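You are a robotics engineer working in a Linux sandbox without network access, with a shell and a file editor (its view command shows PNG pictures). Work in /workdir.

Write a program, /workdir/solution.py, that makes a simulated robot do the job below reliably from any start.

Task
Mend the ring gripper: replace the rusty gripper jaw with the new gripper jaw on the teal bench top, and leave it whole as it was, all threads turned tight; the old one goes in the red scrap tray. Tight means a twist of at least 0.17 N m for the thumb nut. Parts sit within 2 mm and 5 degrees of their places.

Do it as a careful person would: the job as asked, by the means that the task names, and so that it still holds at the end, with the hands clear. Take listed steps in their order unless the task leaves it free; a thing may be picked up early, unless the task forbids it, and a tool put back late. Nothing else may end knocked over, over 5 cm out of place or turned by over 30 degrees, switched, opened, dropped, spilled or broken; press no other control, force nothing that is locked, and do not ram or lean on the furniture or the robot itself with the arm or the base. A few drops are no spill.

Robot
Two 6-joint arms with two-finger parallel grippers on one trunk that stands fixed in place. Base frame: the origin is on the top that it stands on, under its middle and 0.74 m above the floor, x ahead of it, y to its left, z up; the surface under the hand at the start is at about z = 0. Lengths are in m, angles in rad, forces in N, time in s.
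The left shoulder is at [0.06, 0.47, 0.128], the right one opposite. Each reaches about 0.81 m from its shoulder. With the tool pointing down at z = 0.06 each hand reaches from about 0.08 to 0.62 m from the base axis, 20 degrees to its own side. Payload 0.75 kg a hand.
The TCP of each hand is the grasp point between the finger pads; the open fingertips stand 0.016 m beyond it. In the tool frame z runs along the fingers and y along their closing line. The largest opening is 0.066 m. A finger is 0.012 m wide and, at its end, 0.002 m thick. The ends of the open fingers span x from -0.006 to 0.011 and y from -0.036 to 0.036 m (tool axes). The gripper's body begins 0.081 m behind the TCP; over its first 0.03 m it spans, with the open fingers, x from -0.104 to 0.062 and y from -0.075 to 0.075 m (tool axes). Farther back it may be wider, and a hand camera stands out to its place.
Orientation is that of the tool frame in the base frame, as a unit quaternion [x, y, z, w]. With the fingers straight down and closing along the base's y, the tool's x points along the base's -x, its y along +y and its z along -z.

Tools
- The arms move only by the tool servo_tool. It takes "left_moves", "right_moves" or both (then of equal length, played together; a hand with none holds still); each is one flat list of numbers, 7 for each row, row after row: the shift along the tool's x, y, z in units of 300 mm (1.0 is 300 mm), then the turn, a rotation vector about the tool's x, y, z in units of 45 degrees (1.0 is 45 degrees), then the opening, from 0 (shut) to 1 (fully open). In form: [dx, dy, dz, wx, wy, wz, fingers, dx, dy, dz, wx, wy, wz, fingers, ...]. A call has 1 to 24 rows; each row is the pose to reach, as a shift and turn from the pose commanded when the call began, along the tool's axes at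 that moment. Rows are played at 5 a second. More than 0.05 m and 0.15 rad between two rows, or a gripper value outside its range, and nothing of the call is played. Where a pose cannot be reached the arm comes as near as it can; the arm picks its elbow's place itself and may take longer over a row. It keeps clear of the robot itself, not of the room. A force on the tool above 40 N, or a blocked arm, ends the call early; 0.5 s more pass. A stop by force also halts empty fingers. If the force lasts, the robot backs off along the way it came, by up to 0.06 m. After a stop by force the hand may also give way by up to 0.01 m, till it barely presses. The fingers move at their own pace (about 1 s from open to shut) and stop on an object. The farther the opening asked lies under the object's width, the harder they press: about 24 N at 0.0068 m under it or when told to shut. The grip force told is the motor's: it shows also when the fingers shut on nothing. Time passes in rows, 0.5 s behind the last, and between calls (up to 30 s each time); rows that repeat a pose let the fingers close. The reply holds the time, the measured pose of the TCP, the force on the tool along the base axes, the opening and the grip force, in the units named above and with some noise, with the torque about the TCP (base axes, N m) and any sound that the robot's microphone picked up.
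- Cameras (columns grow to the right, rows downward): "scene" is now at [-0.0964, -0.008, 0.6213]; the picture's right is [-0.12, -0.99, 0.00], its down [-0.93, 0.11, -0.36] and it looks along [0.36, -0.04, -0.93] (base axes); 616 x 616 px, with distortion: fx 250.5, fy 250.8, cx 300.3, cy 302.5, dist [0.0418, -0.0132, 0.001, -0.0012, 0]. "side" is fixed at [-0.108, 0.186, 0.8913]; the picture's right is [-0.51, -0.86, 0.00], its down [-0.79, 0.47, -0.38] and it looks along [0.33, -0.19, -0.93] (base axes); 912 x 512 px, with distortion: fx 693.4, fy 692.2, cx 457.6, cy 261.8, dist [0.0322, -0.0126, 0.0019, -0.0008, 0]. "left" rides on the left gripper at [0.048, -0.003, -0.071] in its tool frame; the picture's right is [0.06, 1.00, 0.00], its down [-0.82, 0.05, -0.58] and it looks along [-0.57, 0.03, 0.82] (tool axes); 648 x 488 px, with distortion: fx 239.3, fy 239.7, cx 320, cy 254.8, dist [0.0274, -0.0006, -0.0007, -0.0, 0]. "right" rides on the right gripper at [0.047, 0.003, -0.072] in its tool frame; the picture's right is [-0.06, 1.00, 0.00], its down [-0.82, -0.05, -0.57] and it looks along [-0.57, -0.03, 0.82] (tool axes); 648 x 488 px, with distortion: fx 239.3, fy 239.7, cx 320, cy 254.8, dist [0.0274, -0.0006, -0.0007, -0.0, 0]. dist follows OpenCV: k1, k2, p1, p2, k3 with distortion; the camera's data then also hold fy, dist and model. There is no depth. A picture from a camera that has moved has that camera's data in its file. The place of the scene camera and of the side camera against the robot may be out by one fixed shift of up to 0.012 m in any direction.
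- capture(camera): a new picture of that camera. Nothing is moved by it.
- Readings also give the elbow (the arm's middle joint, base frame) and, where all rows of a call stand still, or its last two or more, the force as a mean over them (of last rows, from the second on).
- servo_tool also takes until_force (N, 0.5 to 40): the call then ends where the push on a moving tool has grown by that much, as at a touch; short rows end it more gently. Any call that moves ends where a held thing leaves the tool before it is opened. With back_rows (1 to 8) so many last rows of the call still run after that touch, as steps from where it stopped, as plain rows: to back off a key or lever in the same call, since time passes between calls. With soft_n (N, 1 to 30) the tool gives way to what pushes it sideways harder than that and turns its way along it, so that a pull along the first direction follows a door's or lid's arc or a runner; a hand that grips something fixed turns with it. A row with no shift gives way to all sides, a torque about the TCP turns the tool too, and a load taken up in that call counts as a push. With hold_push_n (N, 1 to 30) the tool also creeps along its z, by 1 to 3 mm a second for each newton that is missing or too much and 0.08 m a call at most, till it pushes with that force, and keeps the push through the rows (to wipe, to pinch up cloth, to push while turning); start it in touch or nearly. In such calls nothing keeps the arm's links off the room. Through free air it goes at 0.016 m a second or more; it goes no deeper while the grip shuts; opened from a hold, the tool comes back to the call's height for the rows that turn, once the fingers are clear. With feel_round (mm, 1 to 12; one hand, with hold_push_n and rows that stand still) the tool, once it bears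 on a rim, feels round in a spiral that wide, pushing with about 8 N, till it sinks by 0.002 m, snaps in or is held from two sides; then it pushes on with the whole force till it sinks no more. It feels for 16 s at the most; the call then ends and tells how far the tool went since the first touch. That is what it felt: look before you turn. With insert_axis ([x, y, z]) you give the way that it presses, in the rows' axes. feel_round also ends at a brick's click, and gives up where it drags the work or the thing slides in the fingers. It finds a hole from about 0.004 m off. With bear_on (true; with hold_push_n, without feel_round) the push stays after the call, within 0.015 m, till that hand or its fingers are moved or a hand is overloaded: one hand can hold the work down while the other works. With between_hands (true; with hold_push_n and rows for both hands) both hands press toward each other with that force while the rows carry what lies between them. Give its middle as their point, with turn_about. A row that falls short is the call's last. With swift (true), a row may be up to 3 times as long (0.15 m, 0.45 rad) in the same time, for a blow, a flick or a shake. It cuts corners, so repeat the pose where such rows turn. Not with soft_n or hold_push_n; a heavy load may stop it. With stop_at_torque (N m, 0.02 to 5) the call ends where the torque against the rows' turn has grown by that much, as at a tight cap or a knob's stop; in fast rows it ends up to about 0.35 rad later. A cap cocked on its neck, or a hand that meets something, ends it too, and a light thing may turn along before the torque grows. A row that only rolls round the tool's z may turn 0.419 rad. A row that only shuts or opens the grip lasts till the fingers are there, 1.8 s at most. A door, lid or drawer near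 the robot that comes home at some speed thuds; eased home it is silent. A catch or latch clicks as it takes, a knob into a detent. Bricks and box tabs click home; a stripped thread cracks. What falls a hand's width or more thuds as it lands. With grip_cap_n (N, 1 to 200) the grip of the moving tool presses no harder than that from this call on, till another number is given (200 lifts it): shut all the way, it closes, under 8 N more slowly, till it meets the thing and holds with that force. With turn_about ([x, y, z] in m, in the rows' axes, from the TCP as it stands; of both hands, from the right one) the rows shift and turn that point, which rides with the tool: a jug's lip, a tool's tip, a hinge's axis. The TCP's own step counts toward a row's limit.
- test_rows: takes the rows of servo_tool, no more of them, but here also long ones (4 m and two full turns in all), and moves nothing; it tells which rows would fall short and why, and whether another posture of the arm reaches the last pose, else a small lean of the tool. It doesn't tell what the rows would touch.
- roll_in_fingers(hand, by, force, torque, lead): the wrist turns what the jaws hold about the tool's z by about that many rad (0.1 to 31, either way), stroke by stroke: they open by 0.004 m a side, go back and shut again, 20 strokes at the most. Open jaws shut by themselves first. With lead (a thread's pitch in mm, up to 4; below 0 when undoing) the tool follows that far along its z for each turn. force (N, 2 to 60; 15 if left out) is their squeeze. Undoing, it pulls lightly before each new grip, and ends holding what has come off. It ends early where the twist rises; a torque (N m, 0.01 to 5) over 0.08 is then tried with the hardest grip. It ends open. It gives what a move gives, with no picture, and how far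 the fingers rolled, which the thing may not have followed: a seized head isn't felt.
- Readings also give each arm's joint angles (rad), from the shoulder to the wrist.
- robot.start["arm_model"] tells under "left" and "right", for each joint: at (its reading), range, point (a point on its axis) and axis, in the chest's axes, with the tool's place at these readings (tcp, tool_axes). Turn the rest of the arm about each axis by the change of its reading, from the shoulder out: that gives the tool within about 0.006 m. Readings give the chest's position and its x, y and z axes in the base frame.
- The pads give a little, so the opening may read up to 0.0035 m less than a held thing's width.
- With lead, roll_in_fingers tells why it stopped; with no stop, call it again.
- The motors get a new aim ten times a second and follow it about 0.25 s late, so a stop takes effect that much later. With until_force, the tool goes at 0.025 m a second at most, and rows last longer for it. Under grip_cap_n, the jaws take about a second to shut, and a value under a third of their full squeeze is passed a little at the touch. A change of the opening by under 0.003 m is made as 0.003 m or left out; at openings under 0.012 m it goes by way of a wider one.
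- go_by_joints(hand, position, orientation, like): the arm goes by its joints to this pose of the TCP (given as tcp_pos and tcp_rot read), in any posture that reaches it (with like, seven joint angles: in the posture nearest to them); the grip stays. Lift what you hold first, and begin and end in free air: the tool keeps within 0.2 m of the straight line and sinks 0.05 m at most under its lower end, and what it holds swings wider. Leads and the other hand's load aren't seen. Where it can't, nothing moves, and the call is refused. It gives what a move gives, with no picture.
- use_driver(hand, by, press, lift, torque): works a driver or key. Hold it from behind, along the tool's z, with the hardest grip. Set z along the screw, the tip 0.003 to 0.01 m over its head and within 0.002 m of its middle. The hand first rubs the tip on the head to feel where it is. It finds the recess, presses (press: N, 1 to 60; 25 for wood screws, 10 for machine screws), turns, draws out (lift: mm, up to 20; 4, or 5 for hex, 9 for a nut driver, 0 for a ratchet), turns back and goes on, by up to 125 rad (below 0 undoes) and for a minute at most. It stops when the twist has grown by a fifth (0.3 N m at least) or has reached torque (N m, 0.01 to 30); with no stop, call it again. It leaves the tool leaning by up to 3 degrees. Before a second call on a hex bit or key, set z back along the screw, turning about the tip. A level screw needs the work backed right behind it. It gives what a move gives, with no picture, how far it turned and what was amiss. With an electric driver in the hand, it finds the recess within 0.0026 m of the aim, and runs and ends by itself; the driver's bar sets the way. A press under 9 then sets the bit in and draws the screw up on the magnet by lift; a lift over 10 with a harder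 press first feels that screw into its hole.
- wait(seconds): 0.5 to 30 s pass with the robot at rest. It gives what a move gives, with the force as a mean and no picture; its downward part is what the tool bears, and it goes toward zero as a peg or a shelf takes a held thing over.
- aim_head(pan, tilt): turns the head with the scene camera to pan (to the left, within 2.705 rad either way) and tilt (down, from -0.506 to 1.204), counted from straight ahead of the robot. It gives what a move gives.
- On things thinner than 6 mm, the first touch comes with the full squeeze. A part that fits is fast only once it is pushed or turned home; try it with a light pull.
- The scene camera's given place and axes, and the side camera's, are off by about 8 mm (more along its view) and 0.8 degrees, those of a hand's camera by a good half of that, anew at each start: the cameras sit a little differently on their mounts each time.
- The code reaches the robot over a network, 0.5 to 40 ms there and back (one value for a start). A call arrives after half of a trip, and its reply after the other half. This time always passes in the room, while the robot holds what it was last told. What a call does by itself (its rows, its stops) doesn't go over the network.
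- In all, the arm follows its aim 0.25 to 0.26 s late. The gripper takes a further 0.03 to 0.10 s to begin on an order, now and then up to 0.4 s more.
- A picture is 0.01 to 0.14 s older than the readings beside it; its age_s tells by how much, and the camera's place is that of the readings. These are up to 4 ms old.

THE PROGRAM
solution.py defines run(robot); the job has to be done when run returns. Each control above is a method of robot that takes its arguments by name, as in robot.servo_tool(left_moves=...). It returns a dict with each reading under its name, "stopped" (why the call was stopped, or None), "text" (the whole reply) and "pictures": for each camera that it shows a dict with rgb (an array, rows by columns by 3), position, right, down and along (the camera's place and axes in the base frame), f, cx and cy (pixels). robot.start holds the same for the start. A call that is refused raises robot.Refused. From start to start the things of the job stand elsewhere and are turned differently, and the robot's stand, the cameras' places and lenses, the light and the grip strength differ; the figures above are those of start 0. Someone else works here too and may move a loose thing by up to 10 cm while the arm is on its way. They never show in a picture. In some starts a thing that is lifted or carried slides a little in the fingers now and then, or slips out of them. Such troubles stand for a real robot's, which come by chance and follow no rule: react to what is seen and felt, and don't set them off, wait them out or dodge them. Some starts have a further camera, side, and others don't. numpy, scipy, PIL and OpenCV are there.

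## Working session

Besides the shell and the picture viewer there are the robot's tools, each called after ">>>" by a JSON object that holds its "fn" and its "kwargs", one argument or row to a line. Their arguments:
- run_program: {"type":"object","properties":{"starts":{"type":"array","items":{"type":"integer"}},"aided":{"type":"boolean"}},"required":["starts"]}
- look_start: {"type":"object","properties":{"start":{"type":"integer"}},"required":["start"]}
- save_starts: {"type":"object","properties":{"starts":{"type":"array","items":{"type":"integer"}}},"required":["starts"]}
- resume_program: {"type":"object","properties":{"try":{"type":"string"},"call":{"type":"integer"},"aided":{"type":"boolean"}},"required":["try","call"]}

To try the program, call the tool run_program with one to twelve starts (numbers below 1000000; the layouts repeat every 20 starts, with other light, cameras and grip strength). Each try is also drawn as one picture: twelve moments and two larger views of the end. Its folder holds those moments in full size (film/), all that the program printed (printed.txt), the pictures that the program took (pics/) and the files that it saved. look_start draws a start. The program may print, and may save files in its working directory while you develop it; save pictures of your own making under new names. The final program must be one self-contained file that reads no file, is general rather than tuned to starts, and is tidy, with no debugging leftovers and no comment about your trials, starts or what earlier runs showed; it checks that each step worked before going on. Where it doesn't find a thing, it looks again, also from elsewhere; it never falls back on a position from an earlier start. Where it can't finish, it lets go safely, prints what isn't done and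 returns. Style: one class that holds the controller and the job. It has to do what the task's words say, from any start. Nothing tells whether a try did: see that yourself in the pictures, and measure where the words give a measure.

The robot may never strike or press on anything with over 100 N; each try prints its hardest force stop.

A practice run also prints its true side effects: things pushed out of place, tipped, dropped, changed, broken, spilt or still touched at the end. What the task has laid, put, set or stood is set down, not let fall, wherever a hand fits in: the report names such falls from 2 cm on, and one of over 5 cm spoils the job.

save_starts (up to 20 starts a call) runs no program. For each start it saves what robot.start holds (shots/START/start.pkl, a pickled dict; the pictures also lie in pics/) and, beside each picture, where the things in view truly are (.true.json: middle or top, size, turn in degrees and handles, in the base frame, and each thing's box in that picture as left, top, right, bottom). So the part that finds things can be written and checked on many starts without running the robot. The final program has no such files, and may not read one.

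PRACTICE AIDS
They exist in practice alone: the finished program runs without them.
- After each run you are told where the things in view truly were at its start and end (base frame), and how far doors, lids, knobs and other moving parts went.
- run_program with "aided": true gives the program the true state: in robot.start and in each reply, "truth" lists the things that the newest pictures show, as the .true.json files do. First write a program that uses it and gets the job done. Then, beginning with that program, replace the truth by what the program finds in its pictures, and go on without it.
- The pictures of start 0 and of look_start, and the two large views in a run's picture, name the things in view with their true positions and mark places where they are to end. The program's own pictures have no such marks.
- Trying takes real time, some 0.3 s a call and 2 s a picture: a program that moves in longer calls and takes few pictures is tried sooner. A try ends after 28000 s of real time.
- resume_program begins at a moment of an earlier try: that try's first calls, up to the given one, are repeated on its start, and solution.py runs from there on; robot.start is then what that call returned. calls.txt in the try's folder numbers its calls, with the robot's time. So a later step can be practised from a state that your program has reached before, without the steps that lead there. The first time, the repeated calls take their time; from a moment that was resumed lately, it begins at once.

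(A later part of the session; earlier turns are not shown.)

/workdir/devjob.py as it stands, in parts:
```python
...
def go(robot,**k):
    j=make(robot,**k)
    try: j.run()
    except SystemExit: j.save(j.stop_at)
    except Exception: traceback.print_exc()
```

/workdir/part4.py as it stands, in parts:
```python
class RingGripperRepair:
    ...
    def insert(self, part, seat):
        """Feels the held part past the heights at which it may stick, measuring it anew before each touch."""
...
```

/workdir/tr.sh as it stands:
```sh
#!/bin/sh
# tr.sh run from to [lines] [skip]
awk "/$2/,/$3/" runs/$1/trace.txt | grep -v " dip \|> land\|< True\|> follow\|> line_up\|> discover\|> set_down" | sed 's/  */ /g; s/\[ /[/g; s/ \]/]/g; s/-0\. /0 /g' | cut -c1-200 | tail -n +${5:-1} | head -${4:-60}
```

>>> {"fn": "resume_program", "kwargs": {
  "try": "044_start125",
  "call": 385,
  "aided": true
}}

```text
start 125: the program ran to its end; ended at 868 s after 295 calls; force stops 1, the hardest at 40 N; side effects: none; picture: runs/045_start125/film.png
truly, at the start (base frame, m): gripper jaw middle [0.128, 0.16, 0.024], turned -156.0 degrees; gripper jaw middle [0.272, 0.143, 0.066], turned 30.0 degrees; gripper jaw middle [0.228, 0.143, 0.066], turned 150.0 degrees; jaw cover middle [0.25, 0.13, 0.072], turned -90.0 degrees; guard ring middle [0.25, 0.13, 0.075], turned -90.0 degrees; thumb nut middle [0.289, 0.108, 0.086], turned -90.0 degrees; thumb nut middle [0.25, 0.175, 0.086], turned -90.0 degrees; thumb nut middle [0.211, 0.108, 0.086], turned -90.0 degrees; rusty gripper jaw middle [0.25, 0.105, 0.066], turned -90.0 degrees; red scrap tray top [0.222, -0.137, 0.004], turned -77.0 degrees; leaflet middle [0.493, 0.163, 0.133], turned -101.0 degrees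; scrap tray middle [0.222, -0.137, 0.015], turned -77.0 degrees
truly, at the end (base frame, m): gripper jaw middle [0.25, 0.105, 0.066], turned -90.0 degrees; gripper jaw middle [0.272, 0.143, 0.066], turned 30.0 degrees; gripper jaw middle [0.228, 0.143, 0.066], turned 150.0 degrees; jaw cover middle [0.25, 0.129, 0.072], turned -90.0 degrees; guard ring middle [0.077, 0.24, 0.01], turned -127.0 degrees; thumb nut middle [0.335, 0.262, 0.017], turned -66.0 degrees; thumb nut middle [0.275, 0.262, 0.017], turned 21.0 degrees; thumb nut middle [0.138, 0.102, 0.017], turned 7.0 degrees; rusty gripper jaw middle [0.223, -0.137, 0.028], turned 1.0 degrees; red scrap tray top [0.222, -0.137, 0.004], turned -77.0 degrees; leaflet middle [0.493, 0.163, 0.133], turned -101.0 degrees; scrap tray middle [0.222, -0.137, 0.015], turned -77.0 degrees
Trying to fit the new jaw: stopped in row 1 (left hand): the force on the tool passed its limit at 40 N (the readings are from after the stop); the commanded pose is now the measured one
```

```bash
cd /workdir && grep -n -B28 -A6 "passed its limit" runs/045_start125/trace.txt | head -70 | sed 's/  */ /g' | cut -c1-210; ./tr.sh 045_start125 "== fit the new jaw" "== check the jaws" 50
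```

```text
56- 442 637.5 grip rank 90 lean 3 left [ 1.3 0.2 2.1 -0. 0.8 0.1]
57- 445 641.0 look#53 loc=True 0.78/57 corr [ 0.3 0.2 0.3 -0. 0. 0. ]
58- load 0.76/120x5 held [13.5 0.1 9.1] tilt [-57.3 -0.3] true-est [ 0.6 -1.4 -1. ] yaw -157.0 tilt 90/87
59- 445 641.0 > put_aside new jaw .
60- 445 641.0 > travel [195.9 290.4 66.2]
61- 449 650.8 look#54 loc=True 1.00/22 corr [-0.1 0.4 0.1 0.1 -0. 0.1]
62- load 0.64/101x5 held [13.1 -0.2 11.5] tilt [-57.2 -0.2] true-est [-2.9 -2.2 -1.4] yaw -22.0 tilt 97/93
63- 449 650.8 > set_down [190.5 277.9 7.2]
64- 453 654.9 > land 0.005037
65- 454 655.6 dip 1.6 moved [-0.2 0.3 -1.5] F [0.4 3.9 7.4] sag [-11. -4. 0. -10. -3. 0.] fr 12
66- 455 656.4 dip 2.6 moved [-0.2 0.3 -1.6] F [-4.6 7. 11.8] sag [-11. -4. 0. -10. -3. 0.] fr 12
67- 456 657.1 dip 3.6 moved [-0.1 0.3 -1.6] F [-1.2 3.9 14.4] sag [-11. -4. 0. -10. -3. 0.] fr 12
68- 457 657.9 dip 4.7 moved [-0.1 0.1 -1.7] F [-5.2 6.5 11.4] sag [-11. -4. 0. -10. -3. 0.] fr 12
69- 457 657.9 < True 
70- 457 657.9 > leave new jaw
71- 461 661.3 look#55 loc=True 1.00/18 corr [-0. 0.3 -0. 0. -0. -0. ]
72- 461 661.3 > follow . new jaw
73- 461 661.3 accept new jaw True 0.85/151 [-1. -1.1 -0.1 2.9 -0.3 0.4] at [-63.3 147.7 7.8 -86. 18.2 -18.4] true-est [-1.3 -1.7 -1.8] yaw -23.0 tilt 90/87
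74- 461 661.3 > fetch new jaw .
75- 461 661.3 > make_room new jaw
76- 462 662.7 > travel [196.4 293.3 63.8]
77- 466 667.2 look#56 loc=True 0.83/116 corr [-0.8 -1.2 0.8 0. 0. 0. ]
78- 466 667.2 > follow . new jaw
79- 466 667.2 accept new jaw True 0.86/121 [-0.4 0.1 -0.5 -5.4 5.2 0.6] at [-63.7 147.8 7.3 -92.4 21.3 -15.1] true-est [-0.6 -1.8 1.6] yaw -23.0 tilt 90/94
80- 472 673.4 > land 0.002
81- 473 674.1 dip 1.2 moved [ 0.1 -0. 0.3] F [-16.2 2.7 33. ] sag [-11. 6. -4. -12. -8. -9.] fr 16
82- 474 674.8 dip 1.9 moved [ 0.2 -0. 0.4] F [-15.7 2.6 31.5] sag [-11. 6. -4. -12. -8. -9.] fr 16
83- 475 675.6 dip 2.7 moved [ 0.3 -0.1 0.4] F [-16.1 2.4 36.3] sag [-11. 6. -4. -12. -8. -9.] fr 16
84: 476 676.4 !! stopped in row 1 (left hand): the force on the tool passed its limit at 40 N (the readings are from after the stop); the commanded pose is now the measured one
85: 476 676.4 TROUBLE RuntimeError('stopped in row 1 (left hand): the force on the tool passed its limit at 40 N (the readings are from after the stop); the commanded pose is now the measured one')
86- 476 676.4 > fit new jaw
87- 476 676.4 > bring new jaw .
88- 476 676.4 > fetch new jaw .
89- 476 676.4 > make_room new jaw
90- 476 676.4 > travel [196.1 293.7 62.6]
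91- 478 677.3 look#57 loc=True 0.86/109 corr [-0. 0. 0.3 0. 0. 0.1]
 385 563.5 == fit the new jaw
 385 563.5 > fit new jaw
 385 563.5 > bring new jaw .
 385 563.5 > fetch new jaw .
 385 563.5 > find new jaw
 385 563.5 > travel [240. -451.3 290.]
 387 567.0 > visit [163.1 121.5 15.] None
 387 567.0 > travel [147.7 32.8 120.5]
 389 572.0 look#44 loc=True 0.87/313 corr [-0.3 -0.1 0.7 0.1 0.1 0.1]
 389 572.0 accept new jaw True 0.93/67 at [-116.4 23.8 5.8 -20.5 115.3 -114.2] true-est [0.5 -0.5 1.3] yaw -158.0 tilt 90/90
 389 572.0 > make_room new jaw
 389 572.0 > fetch guard ring
 389 572.0 > make_room guard ring
 389 572.0 > travel [240. -451.3 290.]
 392 581.0 > travel [82.7 129.6 89.2]
 396 589.7 look#45 loc=True 0.75/24 corr [-0.4 -0.4 -0.3 0.1 0 0.1]
 396 589.7 accept guard ring True 0.94/186 [0.1 -0.1 -0.5 -0.2 -0.3 0.] at [-160. -1.6 18.8 4.5 -21.1 -79.3] true-est [1. -2. -0.2] yaw -168.0 tilt 20/20
 402 594.8 look#46 loc=False 0.00/0 corr [0. 0. 0. 0. 0 0.]
 402 594.8 accept guard ring True 0.93/181 [-0.4 -0.3 -0.1 0 0.1 0.1] at [-160.4 -2. 18.7 4.4 -21.1 -79.2] true-est [1.4 -1.6 -0.1] yaw -168.0 tilt 20/20
 406 598.1 grip rank 0 lean 21 left [1.7 0.1 2.2 -0.5 0.8 -1.]
 409 601.4 look#47 loc=False 0.79/15 corr [0. 0. 0. 0. 0 -0.]
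 load 0.90/142x15 held [2.2 -0.2 23.7] tilt [-0.5 1.1] true-est [1.8 -1.8 -0.4] yaw -168.0 tilt 20/20
 409 601.4 > put_aside guard ring
 409 601.4 > travel [78.6 238.6 73.8]
 413 606.8 look#48 loc=True 0.80/28 corr [-0.4 0.6 -0.4 0. 0.1 0.1]
 load 0.90/142x15 held [2.2 -0.2 23.8] tilt [-0.6 1.] true-est [-0.3 -2.7 -0.7] yaw -127.0 tilt 0/0
 423 615.2 > leave guard ring
 427 619.5 look#49 loc=True 0.78/25 corr [0.2 0 -0.1 0 0 -0.]
 427 619.5 accept guard ring True 0.98/206 [0.2 0.2 0.2 -0.1 -0.3 0.1] at [-172.9 112.7 0.2 0. 0.1 -37.1] true-est [-0.1 -2.6 -0.2] yaw -127.0 tilt 0/0
 427 619.5 > find new jaw
 427 619.5 > visit [135.7 152. 0.] None
 427 619.5 > travel [131.1 171.4 120.5]
 430 623.2 look#50 loc=True 0.84/161 corr [0.2 0 0.1 -0.2 -0.1 -0.]
 430 623.2 accept new jaw True 0.89/102 [-0.2 0.6 2.2 -5. -1.3 0.] at [-116.6 24.4 8. -20.3 109.8 -119.2] true-est [0.7 -1.2 -3.] yaw -158.0 tilt 90/85
 431 628.2 > travel [140.4 140.3 68.6]
 434 630.3 look#51 loc=True 0.83/85 corr [-0.2 0. 0.1 0.1 0.1 -0.1]
 434 630.3 accept new jaw True 0.79/133 [-0.1 -0.2 -0.2 1.5 0.3 0.] at [-116.7 24.3 7.7 -20.3 111.4 -117.6] true-est [0.8 -1. -2.1] yaw -158.0 tilt 90/87
 440 635.6 look#52 loc=True 0.79/52 corr [-0.1 -0.1 -0.1 0. -0.1 -0.]
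 440 635.6 accept new jaw True 0.80/149 [0. 0 -1.2 -0.7 1.2 -0.5] at [-116.7 24.2 6.6 -21.3 111.7 -118.9] true-est [0.9 -0.9 -1.1] yaw -158.0 tilt 90/86
 442 637.5 grip rank 90 lean 3 left [1.3 0.2 2.1 0 0.8 0.1]
 445 641.0 look#53 loc=True 0.78/57 corr [0.3 0.2 0.3 0 0. 0.]
 load 0.76/120x5 held [13.5 0.1 9.1] tilt [-57.3 -0.3] true-est [0.6 -1.4 -1.] yaw -157.0 tilt 90/87
 445 641.0 > put_aside new jaw .
 445 641.0 > travel [195.9 290.4 66.2]
 449 650.8 look#54 loc=True 1.00/22 corr [-0.1 0.4 0.1 0.1 0 0.1]
 load 0.64/101x5 held [13.1 -0.2 11.5] tilt [-57.2 -0.2] true-est [-2.9 -2.2 -1.4] yaw -22.0 tilt 97/93
 457 657.9 > leave new jaw
 461 661.3 look#55 loc=True 1.00/18 corr [0 0.3 0 0. 0 -0.]
 461 661.3 accept new jaw True 0.85/151 [-1. -1.1 -0.1 2.9 -0.3 0.4] at [-63.3 147.7 7.8 -86. 18.2 -18.4] true-est [-1.3 -1.7 -1.8] yaw -23.0 tilt 90/87
 461 661.3 > fetch new jaw .
```

```bash
cd /workdir && cat calls.py | head -30; python calls.py 045_start125 76 104 "gripper jaw" 2>&1 | cut -c1-200; ./tr.sh 045_start125 "476 676.4 TROUBLE" "== check the jaws" 60
```

```text
import sys,numpy as np
from dev import load
np.set_printoptions(suppress=True,precision=1,linewidth=200)
run,a0,a1=sys.argv[1],int(sys.argv[2]),int(sys.argv[3]);n=0
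for kind,a,b,c in load('runs/'+run):
    if kind=='mark': continue
    n+=kind!='start'
    if a0<=n<=a1:
        if kind!='servo_tool': print(n,kind,[(t['centre'],t['tilt']) for t in b.get('truth') or [] if len(sys.argv)>4 and sys.argv[4] in t['name']]);continue
        h='left' if 'left_moves' in a else 'right'
        print(n,b['time_s'],h[0],len(a[h+'_moves'])//7,np.array(b[h+'_tcp_pos'])*1e3,'w',b[h+'_width'],'F',b[h+'_contact_force'],np.round(b[h+'_joint angles'],2).tolist(),[l[:110] for l in b['text'].split('\n') if l.startswith(('heard','stopped')) or 'reach' in l])
76 capture [([0.195, 0.298, 0.007], 90), ([0.272, 0.143, 0.066], 0), ([0.228, 0.143, 0.066], 0), ([0.223, -0.137, 0.028], 0)]
77 662.7 l 2 [194.3 291.1  56.6] w 0.0422 F [-0.8, 1.9, -8.7] [0.97, -0.23, 0.0, 2.44, -0.06, 0.97, 2.14] []
78 663.9 l 3 [193.7 292.2 120.7] w 0.0422 F [1.3, 0.9, -7.7] [0.97, -0.36, 0.0, 2.31, -0.05, 1.23, 2.13] []
79 666.0 l 8 [190.3 294.  116.7] w 0.0422 F [10.1, -3.4, 1.0] [0.28, -0.38, 0.0, 2.53, 0.78, 1.25, 1.06] []
80 667.2 l 3 [188.3 291.6  66.2] w 0.0422 F [2.8, 0.9, 5.7] [0.28, -0.22, 0.0, 2.63, 0.88, 1.09, 0.84] []
81 capture [([0.195, 0.298, 0.007], 90), ([0.272, 0.143, 0.066], 0), ([0.228, 0.143, 0.066], 0), ([0.223, -0.137, 0.028], 0)]
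82 668.5 l 2 [193.5 293.1  66.4] w 0.0422 F [-1.7, -2.6, 3.9] [0.18, -0.12, 0.0, 2.63, 0.96, 1.17, 0.71] []
83 669.4 l 2 [194.2 293.5  55.6] w 0.0422 F [-9.1, 2.4, 2.9] [0.18, -0.07, 0.0, 2.62, 0.96, 1.14, 0.68] []
84 670.5 l 3 [193.7 292.7  46. ] w 0.0422 F [2.3, 1.0, 6.3] [0.19, -0.03, 0.0, 2.63, 0.98, 1.11, 0.64] []
85 671.5 l 2 [193.5 293.9  37.3] w 0.0422 F [1.2, -1.2, 5.1] [0.18, 0.01, 0.0, 2.63, 0.99, 1.1, 0.6] []
86 672.4 l 2 [194.2 293.   26.1] w 0.0422 F [4.0, 0.5, 5.3] [0.19, 0.06, 0.0, 2.64, 1.02, 1.06, 0.55] []
87 673.4 l 2 [194.3 291.3  20.5] w 0.0422 F [-3.2, 1.8, 36.0] [0.19, 0.08, 0.0, 2.65, 1.06, 1.04, 0.5] []
88 674.1 l 1 [194.4 291.3  20.8] w 0.0422 F [-16.2, 2.7, 33.0] [0.19, 0.09, 0.0, 2.65, 1.05, 1.05, 0.51] []
89 674.8 l 1 [194.5 291.3  20.9] w 0.0422 F [-15.7, 2.6, 31.5] [0.19, 0.09, 0.0, 2.65, 1.05, 1.05, 0.51] []
90 675.6 l 1 [194.6 291.2  20.9] w 0.0422 F [-16.1, 2.4, 36.3] [0.19, 0.09, 0.0, 2.65, 1.05, 1.05, 0.51] []
91 676.4 l 1 [194.8 291.1  20.9] w 0.0422 F [0.8, 0.8, 5.4] [0.19, 0.09, 0.0, 2.65, 1.05, 1.05, 0.51] ['stopped in row 1 (left hand): the force on the tool passed its limit at 40 N (the readings are f
92 677.3 l 2 [193.9 296.6  61. ] w 0.0422 F [-1.1, 1.0, -9.0] [0.18, -0.1, 0.0, 2.62, 0.93, 1.16, 0.72] []
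93 capture [([0.195, 0.298, 0.007], 90), ([0.272, 0.143, 0.066], 0), ([0.228, 0.143, 0.066], 0), ([0.223, -0.137, 0.028], 0)]
94 678.3 l 1 [194.8 295.1  61.2] w 0.0422 F [0.7, 1.5, -7.9] [0.22, -0.15, 0.0, 2.62, 0.9, 1.12, 0.79] []
95 679.7 l 4 [191.3 294.8  49.5] w 0.0422 F [2.8, 0.4, 6.3] [0.23, -0.09, 0.0, 2.62, 0.91, 1.09, 0.74] []
96 680.6 l 2 [191.8 294.5  41.1] w 0.0422 F [2.2, -1.0, 5.5] [0.23, -0.05, 0.0, 2.62, 0.93, 1.07, 0.7] []
97 681.6 l 2 [193.1 294.2  33.1] w 0.0422 F [1.8, -0.9, 6.7] [0.23, -0.02, 0.0, 2.63, 0.95, 1.05, 0.67] []
98 682.5 l 2 [194.1 293.1  23.3] w 0.0422 F [3.4, 0.6, 5.7] [0.23, 0.03, 0.0, 2.64, 0.98, 1.02, 0.63] []
99 683.5 l 2 [193.3 292.3  16. ] w 0.041 F [3.8, 11.9, 23.8] [0.23, 0.06, 0.0, 2.64, 1.02, 1.0, 0.55] []
100 capture [([0.195, 0.298, 0.007], 90), ([0.272, 0.143, 0.066], 0), ([0.228, 0.143, 0.066], 0), ([0.223, -0.137, 0.028], 0)]
101 684.8 l 1 [193.2 292.4  15.9] w 0.041 F [2.9, 9.0, 23.6] [0.23, 0.06, 0.0, 2.65, 1.02, 1.0, 0.55] []
102 685.5 l 1 [193.1 292.4  15.8] w 0.0414 F [2.8, 11.0, 22.3] [0.23, 0.06, 0.0, 2.65, 1.02, 0.99, 0.55] []
103 686.2 l 1 [193.1 292.5  15.8] w 0.0414 F [2.7, 8.1, 23.8] [0.23, 0.06, 0.0, 2.65, 1.02, 0.99, 0.55] []
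104 687.0 l 1 [193.1 292.4  15.8] w 0.0414 F [1.8, 10.7, 28.2] [0.24, 0.06, 0.0, 2.65, 1.01, 0.99, 0.55] []
```

```bash
cd /workdir && cat > solution.py <<'E'
import sys; sys.path.insert(0,'/workdir')
from devjob import go
def run(robot): go(robot)
E
```

```text
(no output)
```

>>> {"fn": "run_program", "kwargs": {
  "starts": [128,136,137,138,139,140,141,142,143,144,145,146],
  "aided": true
}}

```text
start 128: the program ran to its end; ended at 1771 s after 1497 calls; force stops 0; side effects: none; picture: runs/046_start128/film.png
truly, at the start (base frame, m): gripper jaw middle [0.245, 0.206, 0.024], turned -5.0 degrees; gripper jaw middle [0.122, 0.093, 0.066], turned 30.0 degrees; gripper jaw middle [0.078, 0.093, 0.066], turned 150.0 degrees; jaw cover middle [0.1, 0.08, 0.072], turned -90.0 degrees; guard ring middle [0.1, 0.08, 0.075], turned -90.0 degrees; thumb nut middle [0.139, 0.058, 0.086], turned -90.0 degrees; thumb nut middle [0.1, 0.125, 0.086], turned -90.0 degrees; thumb nut middle [0.061, 0.058, 0.086], turned -90.0 degrees; rusty gripper jaw middle [0.1, 0.055, 0.066], turned -90.0 degrees; red scrap tray top [0.063, -0.134, 0.004], turned -97.0 degrees
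truly, at the end (base frame, m): gripper jaw middle [0.1, 0.054, 0.066], turned -89.0 degrees; gripper jaw middle [0.122, 0.093, 0.066], turned 30.0 degrees; gripper jaw middle [0.078, 0.093, 0.066], turned 150.0 degrees; jaw cover middle [0.1, 0.08, 0.072], turned -90.0 degrees; guard ring middle [0.1, 0.079, 0.075], turned -90.0 degrees; thumb nut middle [0.139, 0.058, 0.086], turned 10.0 degrees; thumb nut middle [0.1, 0.125, 0.086], turned -74.0 degrees; thumb nut middle [0.061, 0.058, 0.086], turned 17.0 degrees; rusty gripper jaw middle [0.063, -0.133, 0.028], turned 1.0 degrees; red scrap tray top [0.063, -0.134, 0.004], turned -97.0 degrees
The fingers slip on the thumb nut 1 below 0.21 N m; it is as tight as they can turn it.
The fingers slip on the thumb nut 2 below 0.21 N m; it is as tight as they can turn it.
The fingers slip on the thumb nut 3 below 0.21 N m; it is as tight as they can turn it.
The ring gripper is mended.

start 136: the program ran to its end; ended at 1229 s after 920 calls; force stops 0; side effects: none; picture: runs/046_start136/film.png
truly, at the start (base frame, m): gripper jaw middle [0.371, 0.074, 0.024], turned -84.0 degrees; gripper jaw middle [0.272, -0.007, 0.066], turned 30.0 degrees; gripper jaw middle [0.228, -0.007, 0.066], turned 150.0 degrees; jaw cover middle [0.25, -0.02, 0.072], turned -90.0 degrees; guard ring middle [0.25, -0.02, 0.075], turned -90.0 degrees; thumb nut middle [0.289, -0.042, 0.086], turned -90.0 degrees; thumb nut middle [0.25, 0.025, 0.086], turned -90.0 degrees; thumb nut middle [0.211, -0.042, 0.086], turned -90.0 degrees; rusty gripper jaw middle [0.25, -0.045, 0.066], turned -90.0 degrees; red scrap tray top [0.188, -0.32, 0.004], turned -76.0 degrees; leaflet middle [0.525, -0.149, 0.133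], turned -85.0 degrees; scrap tray middle [0.188, -0.32, 0.015], turned -76.0 degrees
truly, at the end (base frame, m): gripper jaw middle [0.25, -0.046, 0.066], turned -90.0 degrees; gripper jaw middle [0.272, -0.007, 0.066], turned 30.0 degrees; gripper jaw middle [0.228, -0.007, 0.066], turned 150.0 degrees; jaw cover middle [0.25, -0.02, 0.072], turned -90.0 degrees; guard ring middle [0.25, -0.02, 0.075], turned -90.0 degrees; thumb nut middle [0.289, -0.042, 0.086], turned -30.0 degrees; thumb nut middle [0.25, 0.025, 0.086], turned 72.0 degrees; thumb nut middle [0.211, -0.042, 0.086], turned -7.0 degrees; rusty gripper jaw middle [0.189, -0.32, 0.028], turned 0.0 degrees; red scrap tray top [0.188, -0.32, 0.004], turned -76.0 degrees; scrap tray middle [0.188, -0.32, 0.015], turned -76.0 degrees
The ring gripper is mended.

start 137: the program ran to its end; ended at 1352 s after 1027 calls; force stops 0; side effects: none; picture: runs/046_start137/film.png
truly, at the start (base frame, m): gripper jaw middle [0.165, 0.226, 0.024], turned 83.0 degrees; gripper jaw middle [0.272, 0.043, 0.066], turned 30.0 degrees; gripper jaw middle [0.228, 0.043, 0.066], turned 150.0 degrees; jaw cover middle [0.25, 0.03, 0.072], turned -90.0 degrees; guard ring middle [0.25, 0.03, 0.075], turned -90.0 degrees; thumb nut middle [0.289, 0.008, 0.086], turned -90.0 degrees; thumb nut middle [0.25, 0.075, 0.086], turned -90.0 degrees; thumb nut middle [0.211, 0.008, 0.086], turned -90.0 degrees; rusty gripper jaw middle [0.25, 0.005, 0.066], turned -90.0 degrees; red scrap tray top [0.105, -0.245, 0.004], turned -65.0 degrees; leaflet middle [0.464, 0.117, 0.133], turned -91.0 degrees; scrap tray middle [0.105, -0.245, 0.015], turned -65.0 degrees
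truly, at the end (base frame, m): gripper jaw middle [0.25, 0.005, 0.066], turned -90.0 degrees; gripper jaw middle [0.272, 0.043, 0.066], turned 30.0 degrees; gripper jaw middle [0.228, 0.043, 0.066], turned 150.0 degrees; jaw cover middle [0.25, 0.03, 0.072], turned -90.0 degrees; guard ring middle [0.25, 0.031, 0.075], turned -90.0 degrees; thumb nut middle [0.289, 0.008, 0.086], turned -26.0 degrees; thumb nut middle [0.25, 0.075, 0.086], turned 34.0 degrees; thumb nut middle [0.211, 0.008, 0.086], turned -83.0 degrees; rusty gripper jaw middle [0.105, -0.246, 0.028], turned 0.0 degrees; red scrap tray top [0.105, -0.245, 0.004], turned -65.0 degrees; scrap tray middle [0.105, -0.245, 0.015], turned -65.0 degrees
The fingers slip on the thumb nut 3 below 0.21 N m; it is as tight as they can turn it.
The ring gripper is mended.

start 138: the program ran to its end; ended at 1051 s after 818 calls; force stops 0; side effects: none; picture: runs/046_start138/film.png
truly, at the start (base frame, m): gripper jaw middle [0.24, 0.228, 0.024], turned 52.0 degrees; gripper jaw middle [0.172, 0.043, 0.066], turned 30.0 degrees; gripper jaw middle [0.128, 0.043, 0.066], turned 150.0 degrees; jaw cover middle [0.15, 0.03, 0.072], turned -90.0 degrees; guard ring middle [0.15, 0.03, 0.075], turned -90.0 degrees; thumb nut middle [0.189, 0.008, 0.086], turned -90.0 degrees; thumb nut middle [0.15, 0.075, 0.086], turned -90.0 degrees; thumb nut middle [0.111, 0.008, 0.086], turned -90.0 degrees; rusty gripper jaw middle [0.15, 0.005, 0.066], turned -90.0 degrees; red scrap tray top [0.22, -0.218, 0.004], turned -95.0 degrees; leaflet middle [0.433, 0.109, 0.133], turned -88.0 degrees; scrap tray middle [0.22, -0.218, 0.015], turned -95.0 degrees
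truly, at the end (base frame, m): gripper jaw middle [0.15, 0.005, 0.066], turned -89.0 degrees; gripper jaw middle [0.172, 0.043, 0.066], turned 30.0 degrees; gripper jaw middle [0.128, 0.043, 0.066], turned 150.0 degrees; jaw cover middle [0.15, 0.029, 0.072], turned -90.0 degrees; guard ring middle [0.15, 0.029, 0.075], turned -90.0 degrees; thumb nut middle [0.189, 0.008, 0.086], turned 22.0 degrees; thumb nut middle [0.15, 0.075, 0.086], turned 46.0 degrees; thumb nut middle [0.111, 0.008, 0.086], turned -13.0 degrees; rusty gripper jaw middle [0.222, -0.219, 0.028], turned 0.0 degrees; red scrap tray top [0.22, -0.218, 0.004], turned -95.0 degrees; scrap tray middle [0.22, -0.218, 0.015], turned -95.0 degrees; leaflet middle [0.433, 0.109, 0.133], turned -88.0 degrees
Trying to fit the jaw cover: the jaw cover is not where it was
The ring gripper is mended.

start 139: the program ran to its end; ended at 1287 s after 1007 calls; force stops 0; side effects: none; picture: runs/046_start139/film.png
truly, at the start (base frame, m): gripper jaw middle [0.214, 0.264, 0.024], turned -52.0 degrees; gripper jaw middle [0.222, 0.093, 0.066], turned 30.0 degrees; gripper jaw middle [0.178, 0.093, 0.066], turned 150.0 degrees; jaw cover middle [0.2, 0.08, 0.072], turned -90.0 degrees; guard ring middle [0.2, 0.08, 0.075], turned -90.0 degrees; thumb nut middle [0.239, 0.058, 0.086], turned -90.0 degrees; thumb nut middle [0.2, 0.125, 0.086], turned -90.0 degrees; thumb nut middle [0.161, 0.058, 0.086], turned -90.0 degrees; rusty gripper jaw middle [0.2, 0.055, 0.066], turned -90.0 degrees; red scrap tray top [0.09, -0.238, 0.004], turned -110.0 degrees; leaflet middle [0.447, 0.096, 0.133], turned -80.0 degrees; scrap tray middle [0.09, -0.238, 0.015], turned -110.0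 degrees
truly, at the end (base frame, m): gripper jaw middle [0.2, 0.054, 0.066], turned -90.0 degrees; gripper jaw middle [0.222, 0.093, 0.066], turned 30.0 degrees; gripper jaw middle [0.178, 0.093, 0.066], turned 150.0 degrees; jaw cover middle [0.2, 0.08, 0.072], turned -90.0 degrees; guard ring middle [0.2, 0.079, 0.075], turned -90.0 degrees; thumb nut middle [0.239, 0.058, 0.086], turned 27.0 degrees; thumb nut middle [0.2, 0.125, 0.086], turned 24.0 degrees; thumb nut middle [0.161, 0.058, 0.086], turned -10.0 degrees; rusty gripper jaw middle [0.089, -0.24, 0.028], turned 0.0 degrees; red scrap tray top [0.09, -0.238, 0.004], turned -110.0 degrees; scrap tray middle [0.09, -0.238, 0.015], turned -110.0 degrees
The fingers slip on the thumb nut 3 below 0.21 N m; it is as tight as they can turn it.
The ring gripper is mended.

start 140: the program ran to its end; ended at 1119 s after 847 calls; force stops 0; side effects: none; picture: runs/046_start140/film.png
truly, at the start (base frame, m): gripper jaw middle [0.208, 0.207, 0.024], turned 138.0 degrees; gripper jaw middle [0.172, 0.043, 0.066], turned 30.0 degrees; gripper jaw middle [0.128, 0.043, 0.066], turned 150.0 degrees; jaw cover middle [0.15, 0.03, 0.072], turned -90.0 degrees; guard ring middle [0.15, 0.03, 0.075], turned -90.0 degrees; thumb nut middle [0.189, 0.008, 0.086], turned -90.0 degrees; thumb nut middle [0.15, 0.075, 0.086], turned -90.0 degrees; thumb nut middle [0.111, 0.008, 0.086], turned -90.0 degrees; rusty gripper jaw middle [0.15, 0.005, 0.066], turned -90.0 degrees; red scrap tray top [0.144, -0.161, 0.004], turned -109.0 degrees; leaflet middle [0.386, -0.016, 0.133], turned -84.0 degrees; scrap tray middle [0.144, -0.161, 0.015], turned -109.0 degrees
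truly, at the end (base frame, m): gripper jaw middle [0.15, 0.005, 0.066], turned -90.0 degrees; gripper jaw middle [0.172, 0.043, 0.066], turned 30.0 degrees; gripper jaw middle [0.128, 0.043, 0.066], turned 150.0 degrees; jaw cover middle [0.15, 0.03, 0.072], turned -90.0 degrees; guard ring middle [0.15, 0.029, 0.075], turned -90.0 degrees; thumb nut middle [0.189, 0.008, 0.086], turned 49.0 degrees; thumb nut middle [0.15, 0.075, 0.086], turned 31.0 degrees; thumb nut middle [0.111, 0.008, 0.086], turned 18.0 degrees; rusty gripper jaw middle [0.145, -0.161, 0.028], turned 0.0 degrees; red scrap tray top [0.144, -0.161, 0.004], turned -109.0 degrees; scrap tray middle [0.144, -0.161, 0.015], turned -109.0 degrees
The ring gripper is mended.

start 141: the program ran to its end; ended at 1241 s after 936 calls; force stops 0; side effects: none; picture: runs/046_start141/film.png
truly, at the start (base frame, m): gripper jaw middle [0.175, 0.157, 0.024], turned -172.0 degrees; gripper jaw middle [0.172, 0.043, 0.066], turned 30.0 degrees; gripper jaw middle [0.128, 0.043, 0.066], turned 150.0 degrees; jaw cover middle [0.15, 0.03, 0.072], turned -90.0 degrees; guard ring middle [0.15, 0.03, 0.075], turned -90.0 degrees; thumb nut middle [0.189, 0.008, 0.086], turned -90.0 degrees; thumb nut middle [0.15, 0.075, 0.086], turned -90.0 degrees; thumb nut middle [0.111, 0.008, 0.086], turned -90.0 degrees; rusty gripper jaw middle [0.15, 0.005, 0.066], turned -90.0 degrees; red scrap tray top [0.11, -0.286, 0.004], turned -100.0 degrees; leaflet middle [0.361, -0.068, 0.133], turned -99.0 degrees; scrap tray middle [0.11, -0.286, 0.015], turned -100.0 degrees
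truly, at the end (base frame, m): gripper jaw middle [0.15, 0.005, 0.066], turned -91.0 degrees; gripper jaw middle [0.172, 0.043, 0.066], turned 30.0 degrees; gripper jaw middle [0.128, 0.043, 0.066], turned 150.0 degrees; jaw cover middle [0.15, 0.03, 0.072], turned -90.0 degrees; guard ring middle [0.15, 0.031, 0.075], turned -90.0 degrees; thumb nut middle [0.189, 0.008, 0.086], turned -9.0 degrees; thumb nut middle [0.15, 0.075, 0.086], turned -7.0 degrees; thumb nut middle [0.111, 0.008, 0.086], turned -42.0 degrees; rusty gripper jaw middle [0.107, -0.29, 0.028], turned 0.0 degrees; red scrap tray top [0.11, -0.286, 0.004], turned -100.0 degrees; scrap tray middle [0.11, -0.286, 0.015], turned -100.0 degrees
Trying to put the rusty jaw in the tray: the rusty jaw lies out of the reach of the fingers
Trying to fit the new jaw: the left hand finds no way to [-0.1 -0.1  0.1]
The ring gripper is mended.

start 142: the program ran to its end; ended at 1052 s after 807 calls; force stops 0; side effects: none; picture: runs/046_start142/film.png
truly, at the start (base frame, m): gripper jaw middle [0.338, -0.141, 0.024], turned 54.0 degrees; gripper jaw middle [0.272, -0.057, 0.066], turned 30.0 degrees; gripper jaw middle [0.228, -0.057, 0.066], turned 150.0 degrees; jaw cover middle [0.25, -0.07, 0.072], turned -90.0 degrees; guard ring middle [0.25, -0.07, 0.075], turned -90.0 degrees; thumb nut middle [0.289, -0.092, 0.086], turned -90.0 degrees; thumb nut middle [0.25, -0.025, 0.086], turned -90.0 degrees; thumb nut middle [0.211, -0.092, 0.086], turned -90.0 degrees; rusty gripper jaw middle [0.25, -0.095, 0.066], turned -90.0 degrees; red scrap tray top [0.215, -0.284, 0.004], turned -72.0 degrees; scrap tray middle [0.215, -0.284, 0.015], turned -72.0 degrees
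truly, at the end (base frame, m): gripper jaw middle [0.25, -0.096, 0.066], turned -91.0 degrees; gripper jaw middle [0.272, -0.057, 0.066], turned 30.0 degrees; gripper jaw middle [0.228, -0.057, 0.066], turned 150.0 degrees; jaw cover middle [0.25, -0.07, 0.072], turned -90.0 degrees; guard ring middle [0.251, -0.07, 0.075], turned -90.0 degrees; thumb nut middle [0.289, -0.092, 0.086], turned 47.0 degrees; thumb nut middle [0.25, -0.025, 0.086], turned 45.0 degrees; thumb nut middle [0.211, -0.092, 0.086], turned 17.0 degrees; rusty gripper jaw middle [0.213, -0.283, 0.028], turned 0.0 degrees; red scrap tray top [0.215, -0.284, 0.004], turned -72.0 degrees; scrap tray middle [0.215, -0.284, 0.015], turned -72.0 degrees
The ring gripper is mended.

start 143: the program ran to its end; ended at 1148 s after 843 calls; force stops 0; side effects: none; picture: runs/046_start143/film.png
truly, at the start (base frame, m): gripper jaw middle [0.066, 0.105, 0.024], turned 116.0 degrees; gripper jaw middle [0.172, -0.057, 0.066], turned 30.0 degrees; gripper jaw middle [0.128, -0.057, 0.066], turned 150.0 degrees; jaw cover middle [0.15, -0.07, 0.072], turned -90.0 degrees; guard ring middle [0.15, -0.07, 0.075], turned -90.0 degrees; thumb nut middle [0.189, -0.092, 0.086], turned -90.0 degrees; thumb nut middle [0.15, -0.025, 0.086], turned -90.0 degrees; thumb nut middle [0.111, -0.092, 0.086], turned -90.0 degrees; rusty gripper jaw middle [0.15, -0.095, 0.066], turned -90.0 degrees; red scrap tray top [0.11, -0.277, 0.004], turned -121.0 degrees; leaflet middle [0.376, -0.132, 0.133], turned -80.0 degrees; scrap tray middle [0.11, -0.277, 0.015], turned -121.0 degrees
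truly, at the end (base frame, m): gripper jaw middle [0.15, -0.096, 0.066], turned -89.0 degrees; gripper jaw middle [0.172, -0.057, 0.066], turned 30.0 degrees; gripper jaw middle [0.128, -0.057, 0.066], turned 150.0 degrees; jaw cover middle [0.15, -0.07, 0.072], turned -90.0 degrees; guard ring middle [0.15, -0.07, 0.075], turned -90.0 degrees; thumb nut middle [0.189, -0.092, 0.086], turned 30.0 degrees; thumb nut middle [0.15, -0.025, 0.086], turned 35.0 degrees; thumb nut middle [0.111, -0.092, 0.086], turned 34.0 degrees; rusty gripper jaw middle [0.112, -0.277, 0.028], turned -1.0 degrees; red scrap tray top [0.11, -0.277, 0.004], turned -121.0 degrees; scrap tray middle [0.11, -0.277, 0.015], turned -121.0 degrees; leaflet middle [0.376, -0.132, 0.133], turned -80.0 degrees
The ring gripper is mended.

start 144: the program ran to its end; ended at 1416 s after 1128 calls; force stops 0; side effects: none; picture: runs/046_start144/film.png
truly, at the start (base frame, m): gripper jaw middle [0.309, -0.059, 0.024], turned 72.0 degrees; gripper jaw middle [0.222, 0.043, 0.066], turned 30.0 degrees; gripper jaw middle [0.178, 0.043, 0.066], turned 150.0 degrees; jaw cover middle [0.2, 0.03, 0.072], turned -90.0 degrees; guard ring middle [0.2, 0.03, 0.075], turned -90.0 degrees; thumb nut middle [0.239, 0.008, 0.086], turned -90.0 degrees; thumb nut middle [0.2, 0.075, 0.086], turned -90.0 degrees; thumb nut middle [0.161, 0.008, 0.086], turned -90.0 degrees; rusty gripper jaw middle [0.2, 0.005, 0.066], turned -90.0 degrees; red scrap tray top [0.208, -0.168, 0.004], turned -104.0 degrees; scrap tray middle [0.208, -0.168, 0.015], turned -104.0 degrees; leaflet middle [0.455, 0.053, 0.133], turned -96.0 degrees
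truly, at the end (base frame, m): gripper jaw middle [0.2, 0.004, 0.066], turned -90.0 degrees; gripper jaw middle [0.222, 0.043, 0.066], turned 30.0 degrees; gripper jaw middle [0.178, 0.043, 0.066], turned 150.0 degrees; jaw cover middle [0.2, 0.03, 0.072], turned -90.0 degrees; guard ring middle [0.2, 0.029, 0.075], turned -90.0 degrees; thumb nut middle [0.239, 0.008, 0.086], turned -2.0 degrees; thumb nut middle [0.2, 0.075, 0.086], turned 52.0 degrees; thumb nut middle [0.161, 0.008, 0.086], turned 10.0 degrees; rusty gripper jaw middle [0.206, -0.168, 0.028], turned 0.0 degrees; red scrap tray top [0.208, -0.168, 0.004], turned -104.0 degrees; scrap tray middle [0.208, -0.168, 0.015], turned -104.0 degrees
The fingers slip on the thumb nut 3 below 0.21 N m; it is as tight as they can turn it.
The ring gripper is mended.

start 145: the program ran to its end; ended at 1721 s after 1449 calls; force stops 0; side effects: none; picture: runs/046_start145/film.png
truly, at the start (base frame, m): gripper jaw middle [0.128, 0.16, 0.024], turned -156.0 degrees; gripper jaw middle [0.272, 0.143, 0.066], turned 30.0 degrees; gripper jaw middle [0.228, 0.143, 0.066], turned 150.0 degrees; jaw cover middle [0.25, 0.13, 0.072], turned -90.0 degrees; guard ring middle [0.25, 0.13, 0.075], turned -90.0 degrees; thumb nut middle [0.289, 0.108, 0.086], turned -90.0 degrees; thumb nut middle [0.25, 0.175, 0.086], turned -90.0 degrees; thumb nut middle [0.211, 0.108, 0.086], turned -90.0 degrees; rusty gripper jaw middle [0.25, 0.105, 0.066], turned -90.0 degrees; red scrap tray top [0.222, -0.137, 0.004], turned -77.0 degrees; scrap tray middle [0.222, -0.137, 0.015], turned -77.0 degrees; leaflet middle [0.493, 0.163, 0.133], turned -101.0 degrees
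truly, at the end (base frame, m): gripper jaw middle [0.25, 0.105, 0.066], turned -91.0 degrees; gripper jaw middle [0.272, 0.143, 0.066], turned 30.0 degrees; gripper jaw middle [0.228, 0.143, 0.066], turned 150.0 degrees; jaw cover middle [0.25, 0.13, 0.072], turned -90.0 degrees; guard ring middle [0.25, 0.13, 0.075], turned -90.0 degrees; thumb nut middle [0.289, 0.108, 0.086], turned 45.0 degrees; thumb nut middle [0.25, 0.175, 0.086], turned 73.0 degrees; thumb nut middle [0.211, 0.108, 0.086], turned 30.0 degrees; rusty gripper jaw middle [0.218, -0.134, 0.028], turned 0.0 degrees; red scrap tray top [0.222, -0.137, 0.004], turned -77.0 degrees; scrap tray middle [0.222, -0.137, 0.015], turned -77.0 degrees; leaflet middle [0.493, 0.163, 0.133], turned -101.0 degrees
Trying to fit the jaw cover: the jaw cover is not where it was
The fingers slip on the thumb nut 1 below 0.21 N m; it is as tight as they can turn it.
The fingers slip on the thumb nut 2 below 0.21 N m; it is as tight as they can turn it.
The fingers slip on the thumb nut 3 below 0.21 N m; it is as tight as they can turn it.
The ring gripper is mended.

start 146: the program ran to its end; ended at 1125 s after 829 calls; force stops 0; side effects: none; picture: runs/046_start146/film.png
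truly, at the start (base frame, m): gripper jaw middle [0.222, 0.246, 0.024], turned -99.0 degrees; gripper jaw middle [0.272, 0.043, 0.066], turned 30.0 degrees; gripper jaw middle [0.228, 0.043, 0.066], turned 150.0 degrees; jaw cover middle [0.25, 0.03, 0.072], turned -90.0 degrees; guard ring middle [0.25, 0.03, 0.075], turned -90.0 degrees; thumb nut middle [0.289, 0.008, 0.086], turned -90.0 degrees; thumb nut middle [0.25, 0.075, 0.086], turned -90.0 degrees; thumb nut middle [0.211, 0.008, 0.086], turned -90.0 degrees; rusty gripper jaw middle [0.25, 0.005, 0.066], turned -90.0 degrees; red scrap tray top [0.135, -0.261, 0.004], turned -75.0 degrees; leaflet middle [0.43, 0.015, 0.133], turned -91.0 degrees; scrap tray middle [0.135, -0.261, 0.015], turned -75.0 degrees
truly, at the end (base frame, m): gripper jaw middle [0.25, 0.005, 0.066], turned -90.0 degrees; gripper jaw middle [0.272, 0.043, 0.066], turned 30.0 degrees; gripper jaw middle [0.228, 0.043, 0.066], turned 149.0 degrees; jaw cover middle [0.25, 0.03, 0.072], turned -90.0 degrees; guard ring middle [0.251, 0.03, 0.075], turned -90.0 degrees; thumb nut middle [0.289, 0.008, 0.086], turned 130.0 degrees; thumb nut middle [0.25, 0.075, 0.086], turned 35.0 degrees; thumb nut middle [0.211, 0.008, 0.086], turned 53.0 degrees; rusty gripper jaw middle [0.133, -0.26, 0.028], turned 1.0 degrees; red scrap tray top [0.135, -0.261, 0.004], turned -75.0 degrees; scrap tray middle [0.135, -0.261, 0.015], turned -75.0 degrees
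The ring gripper is mended.
```

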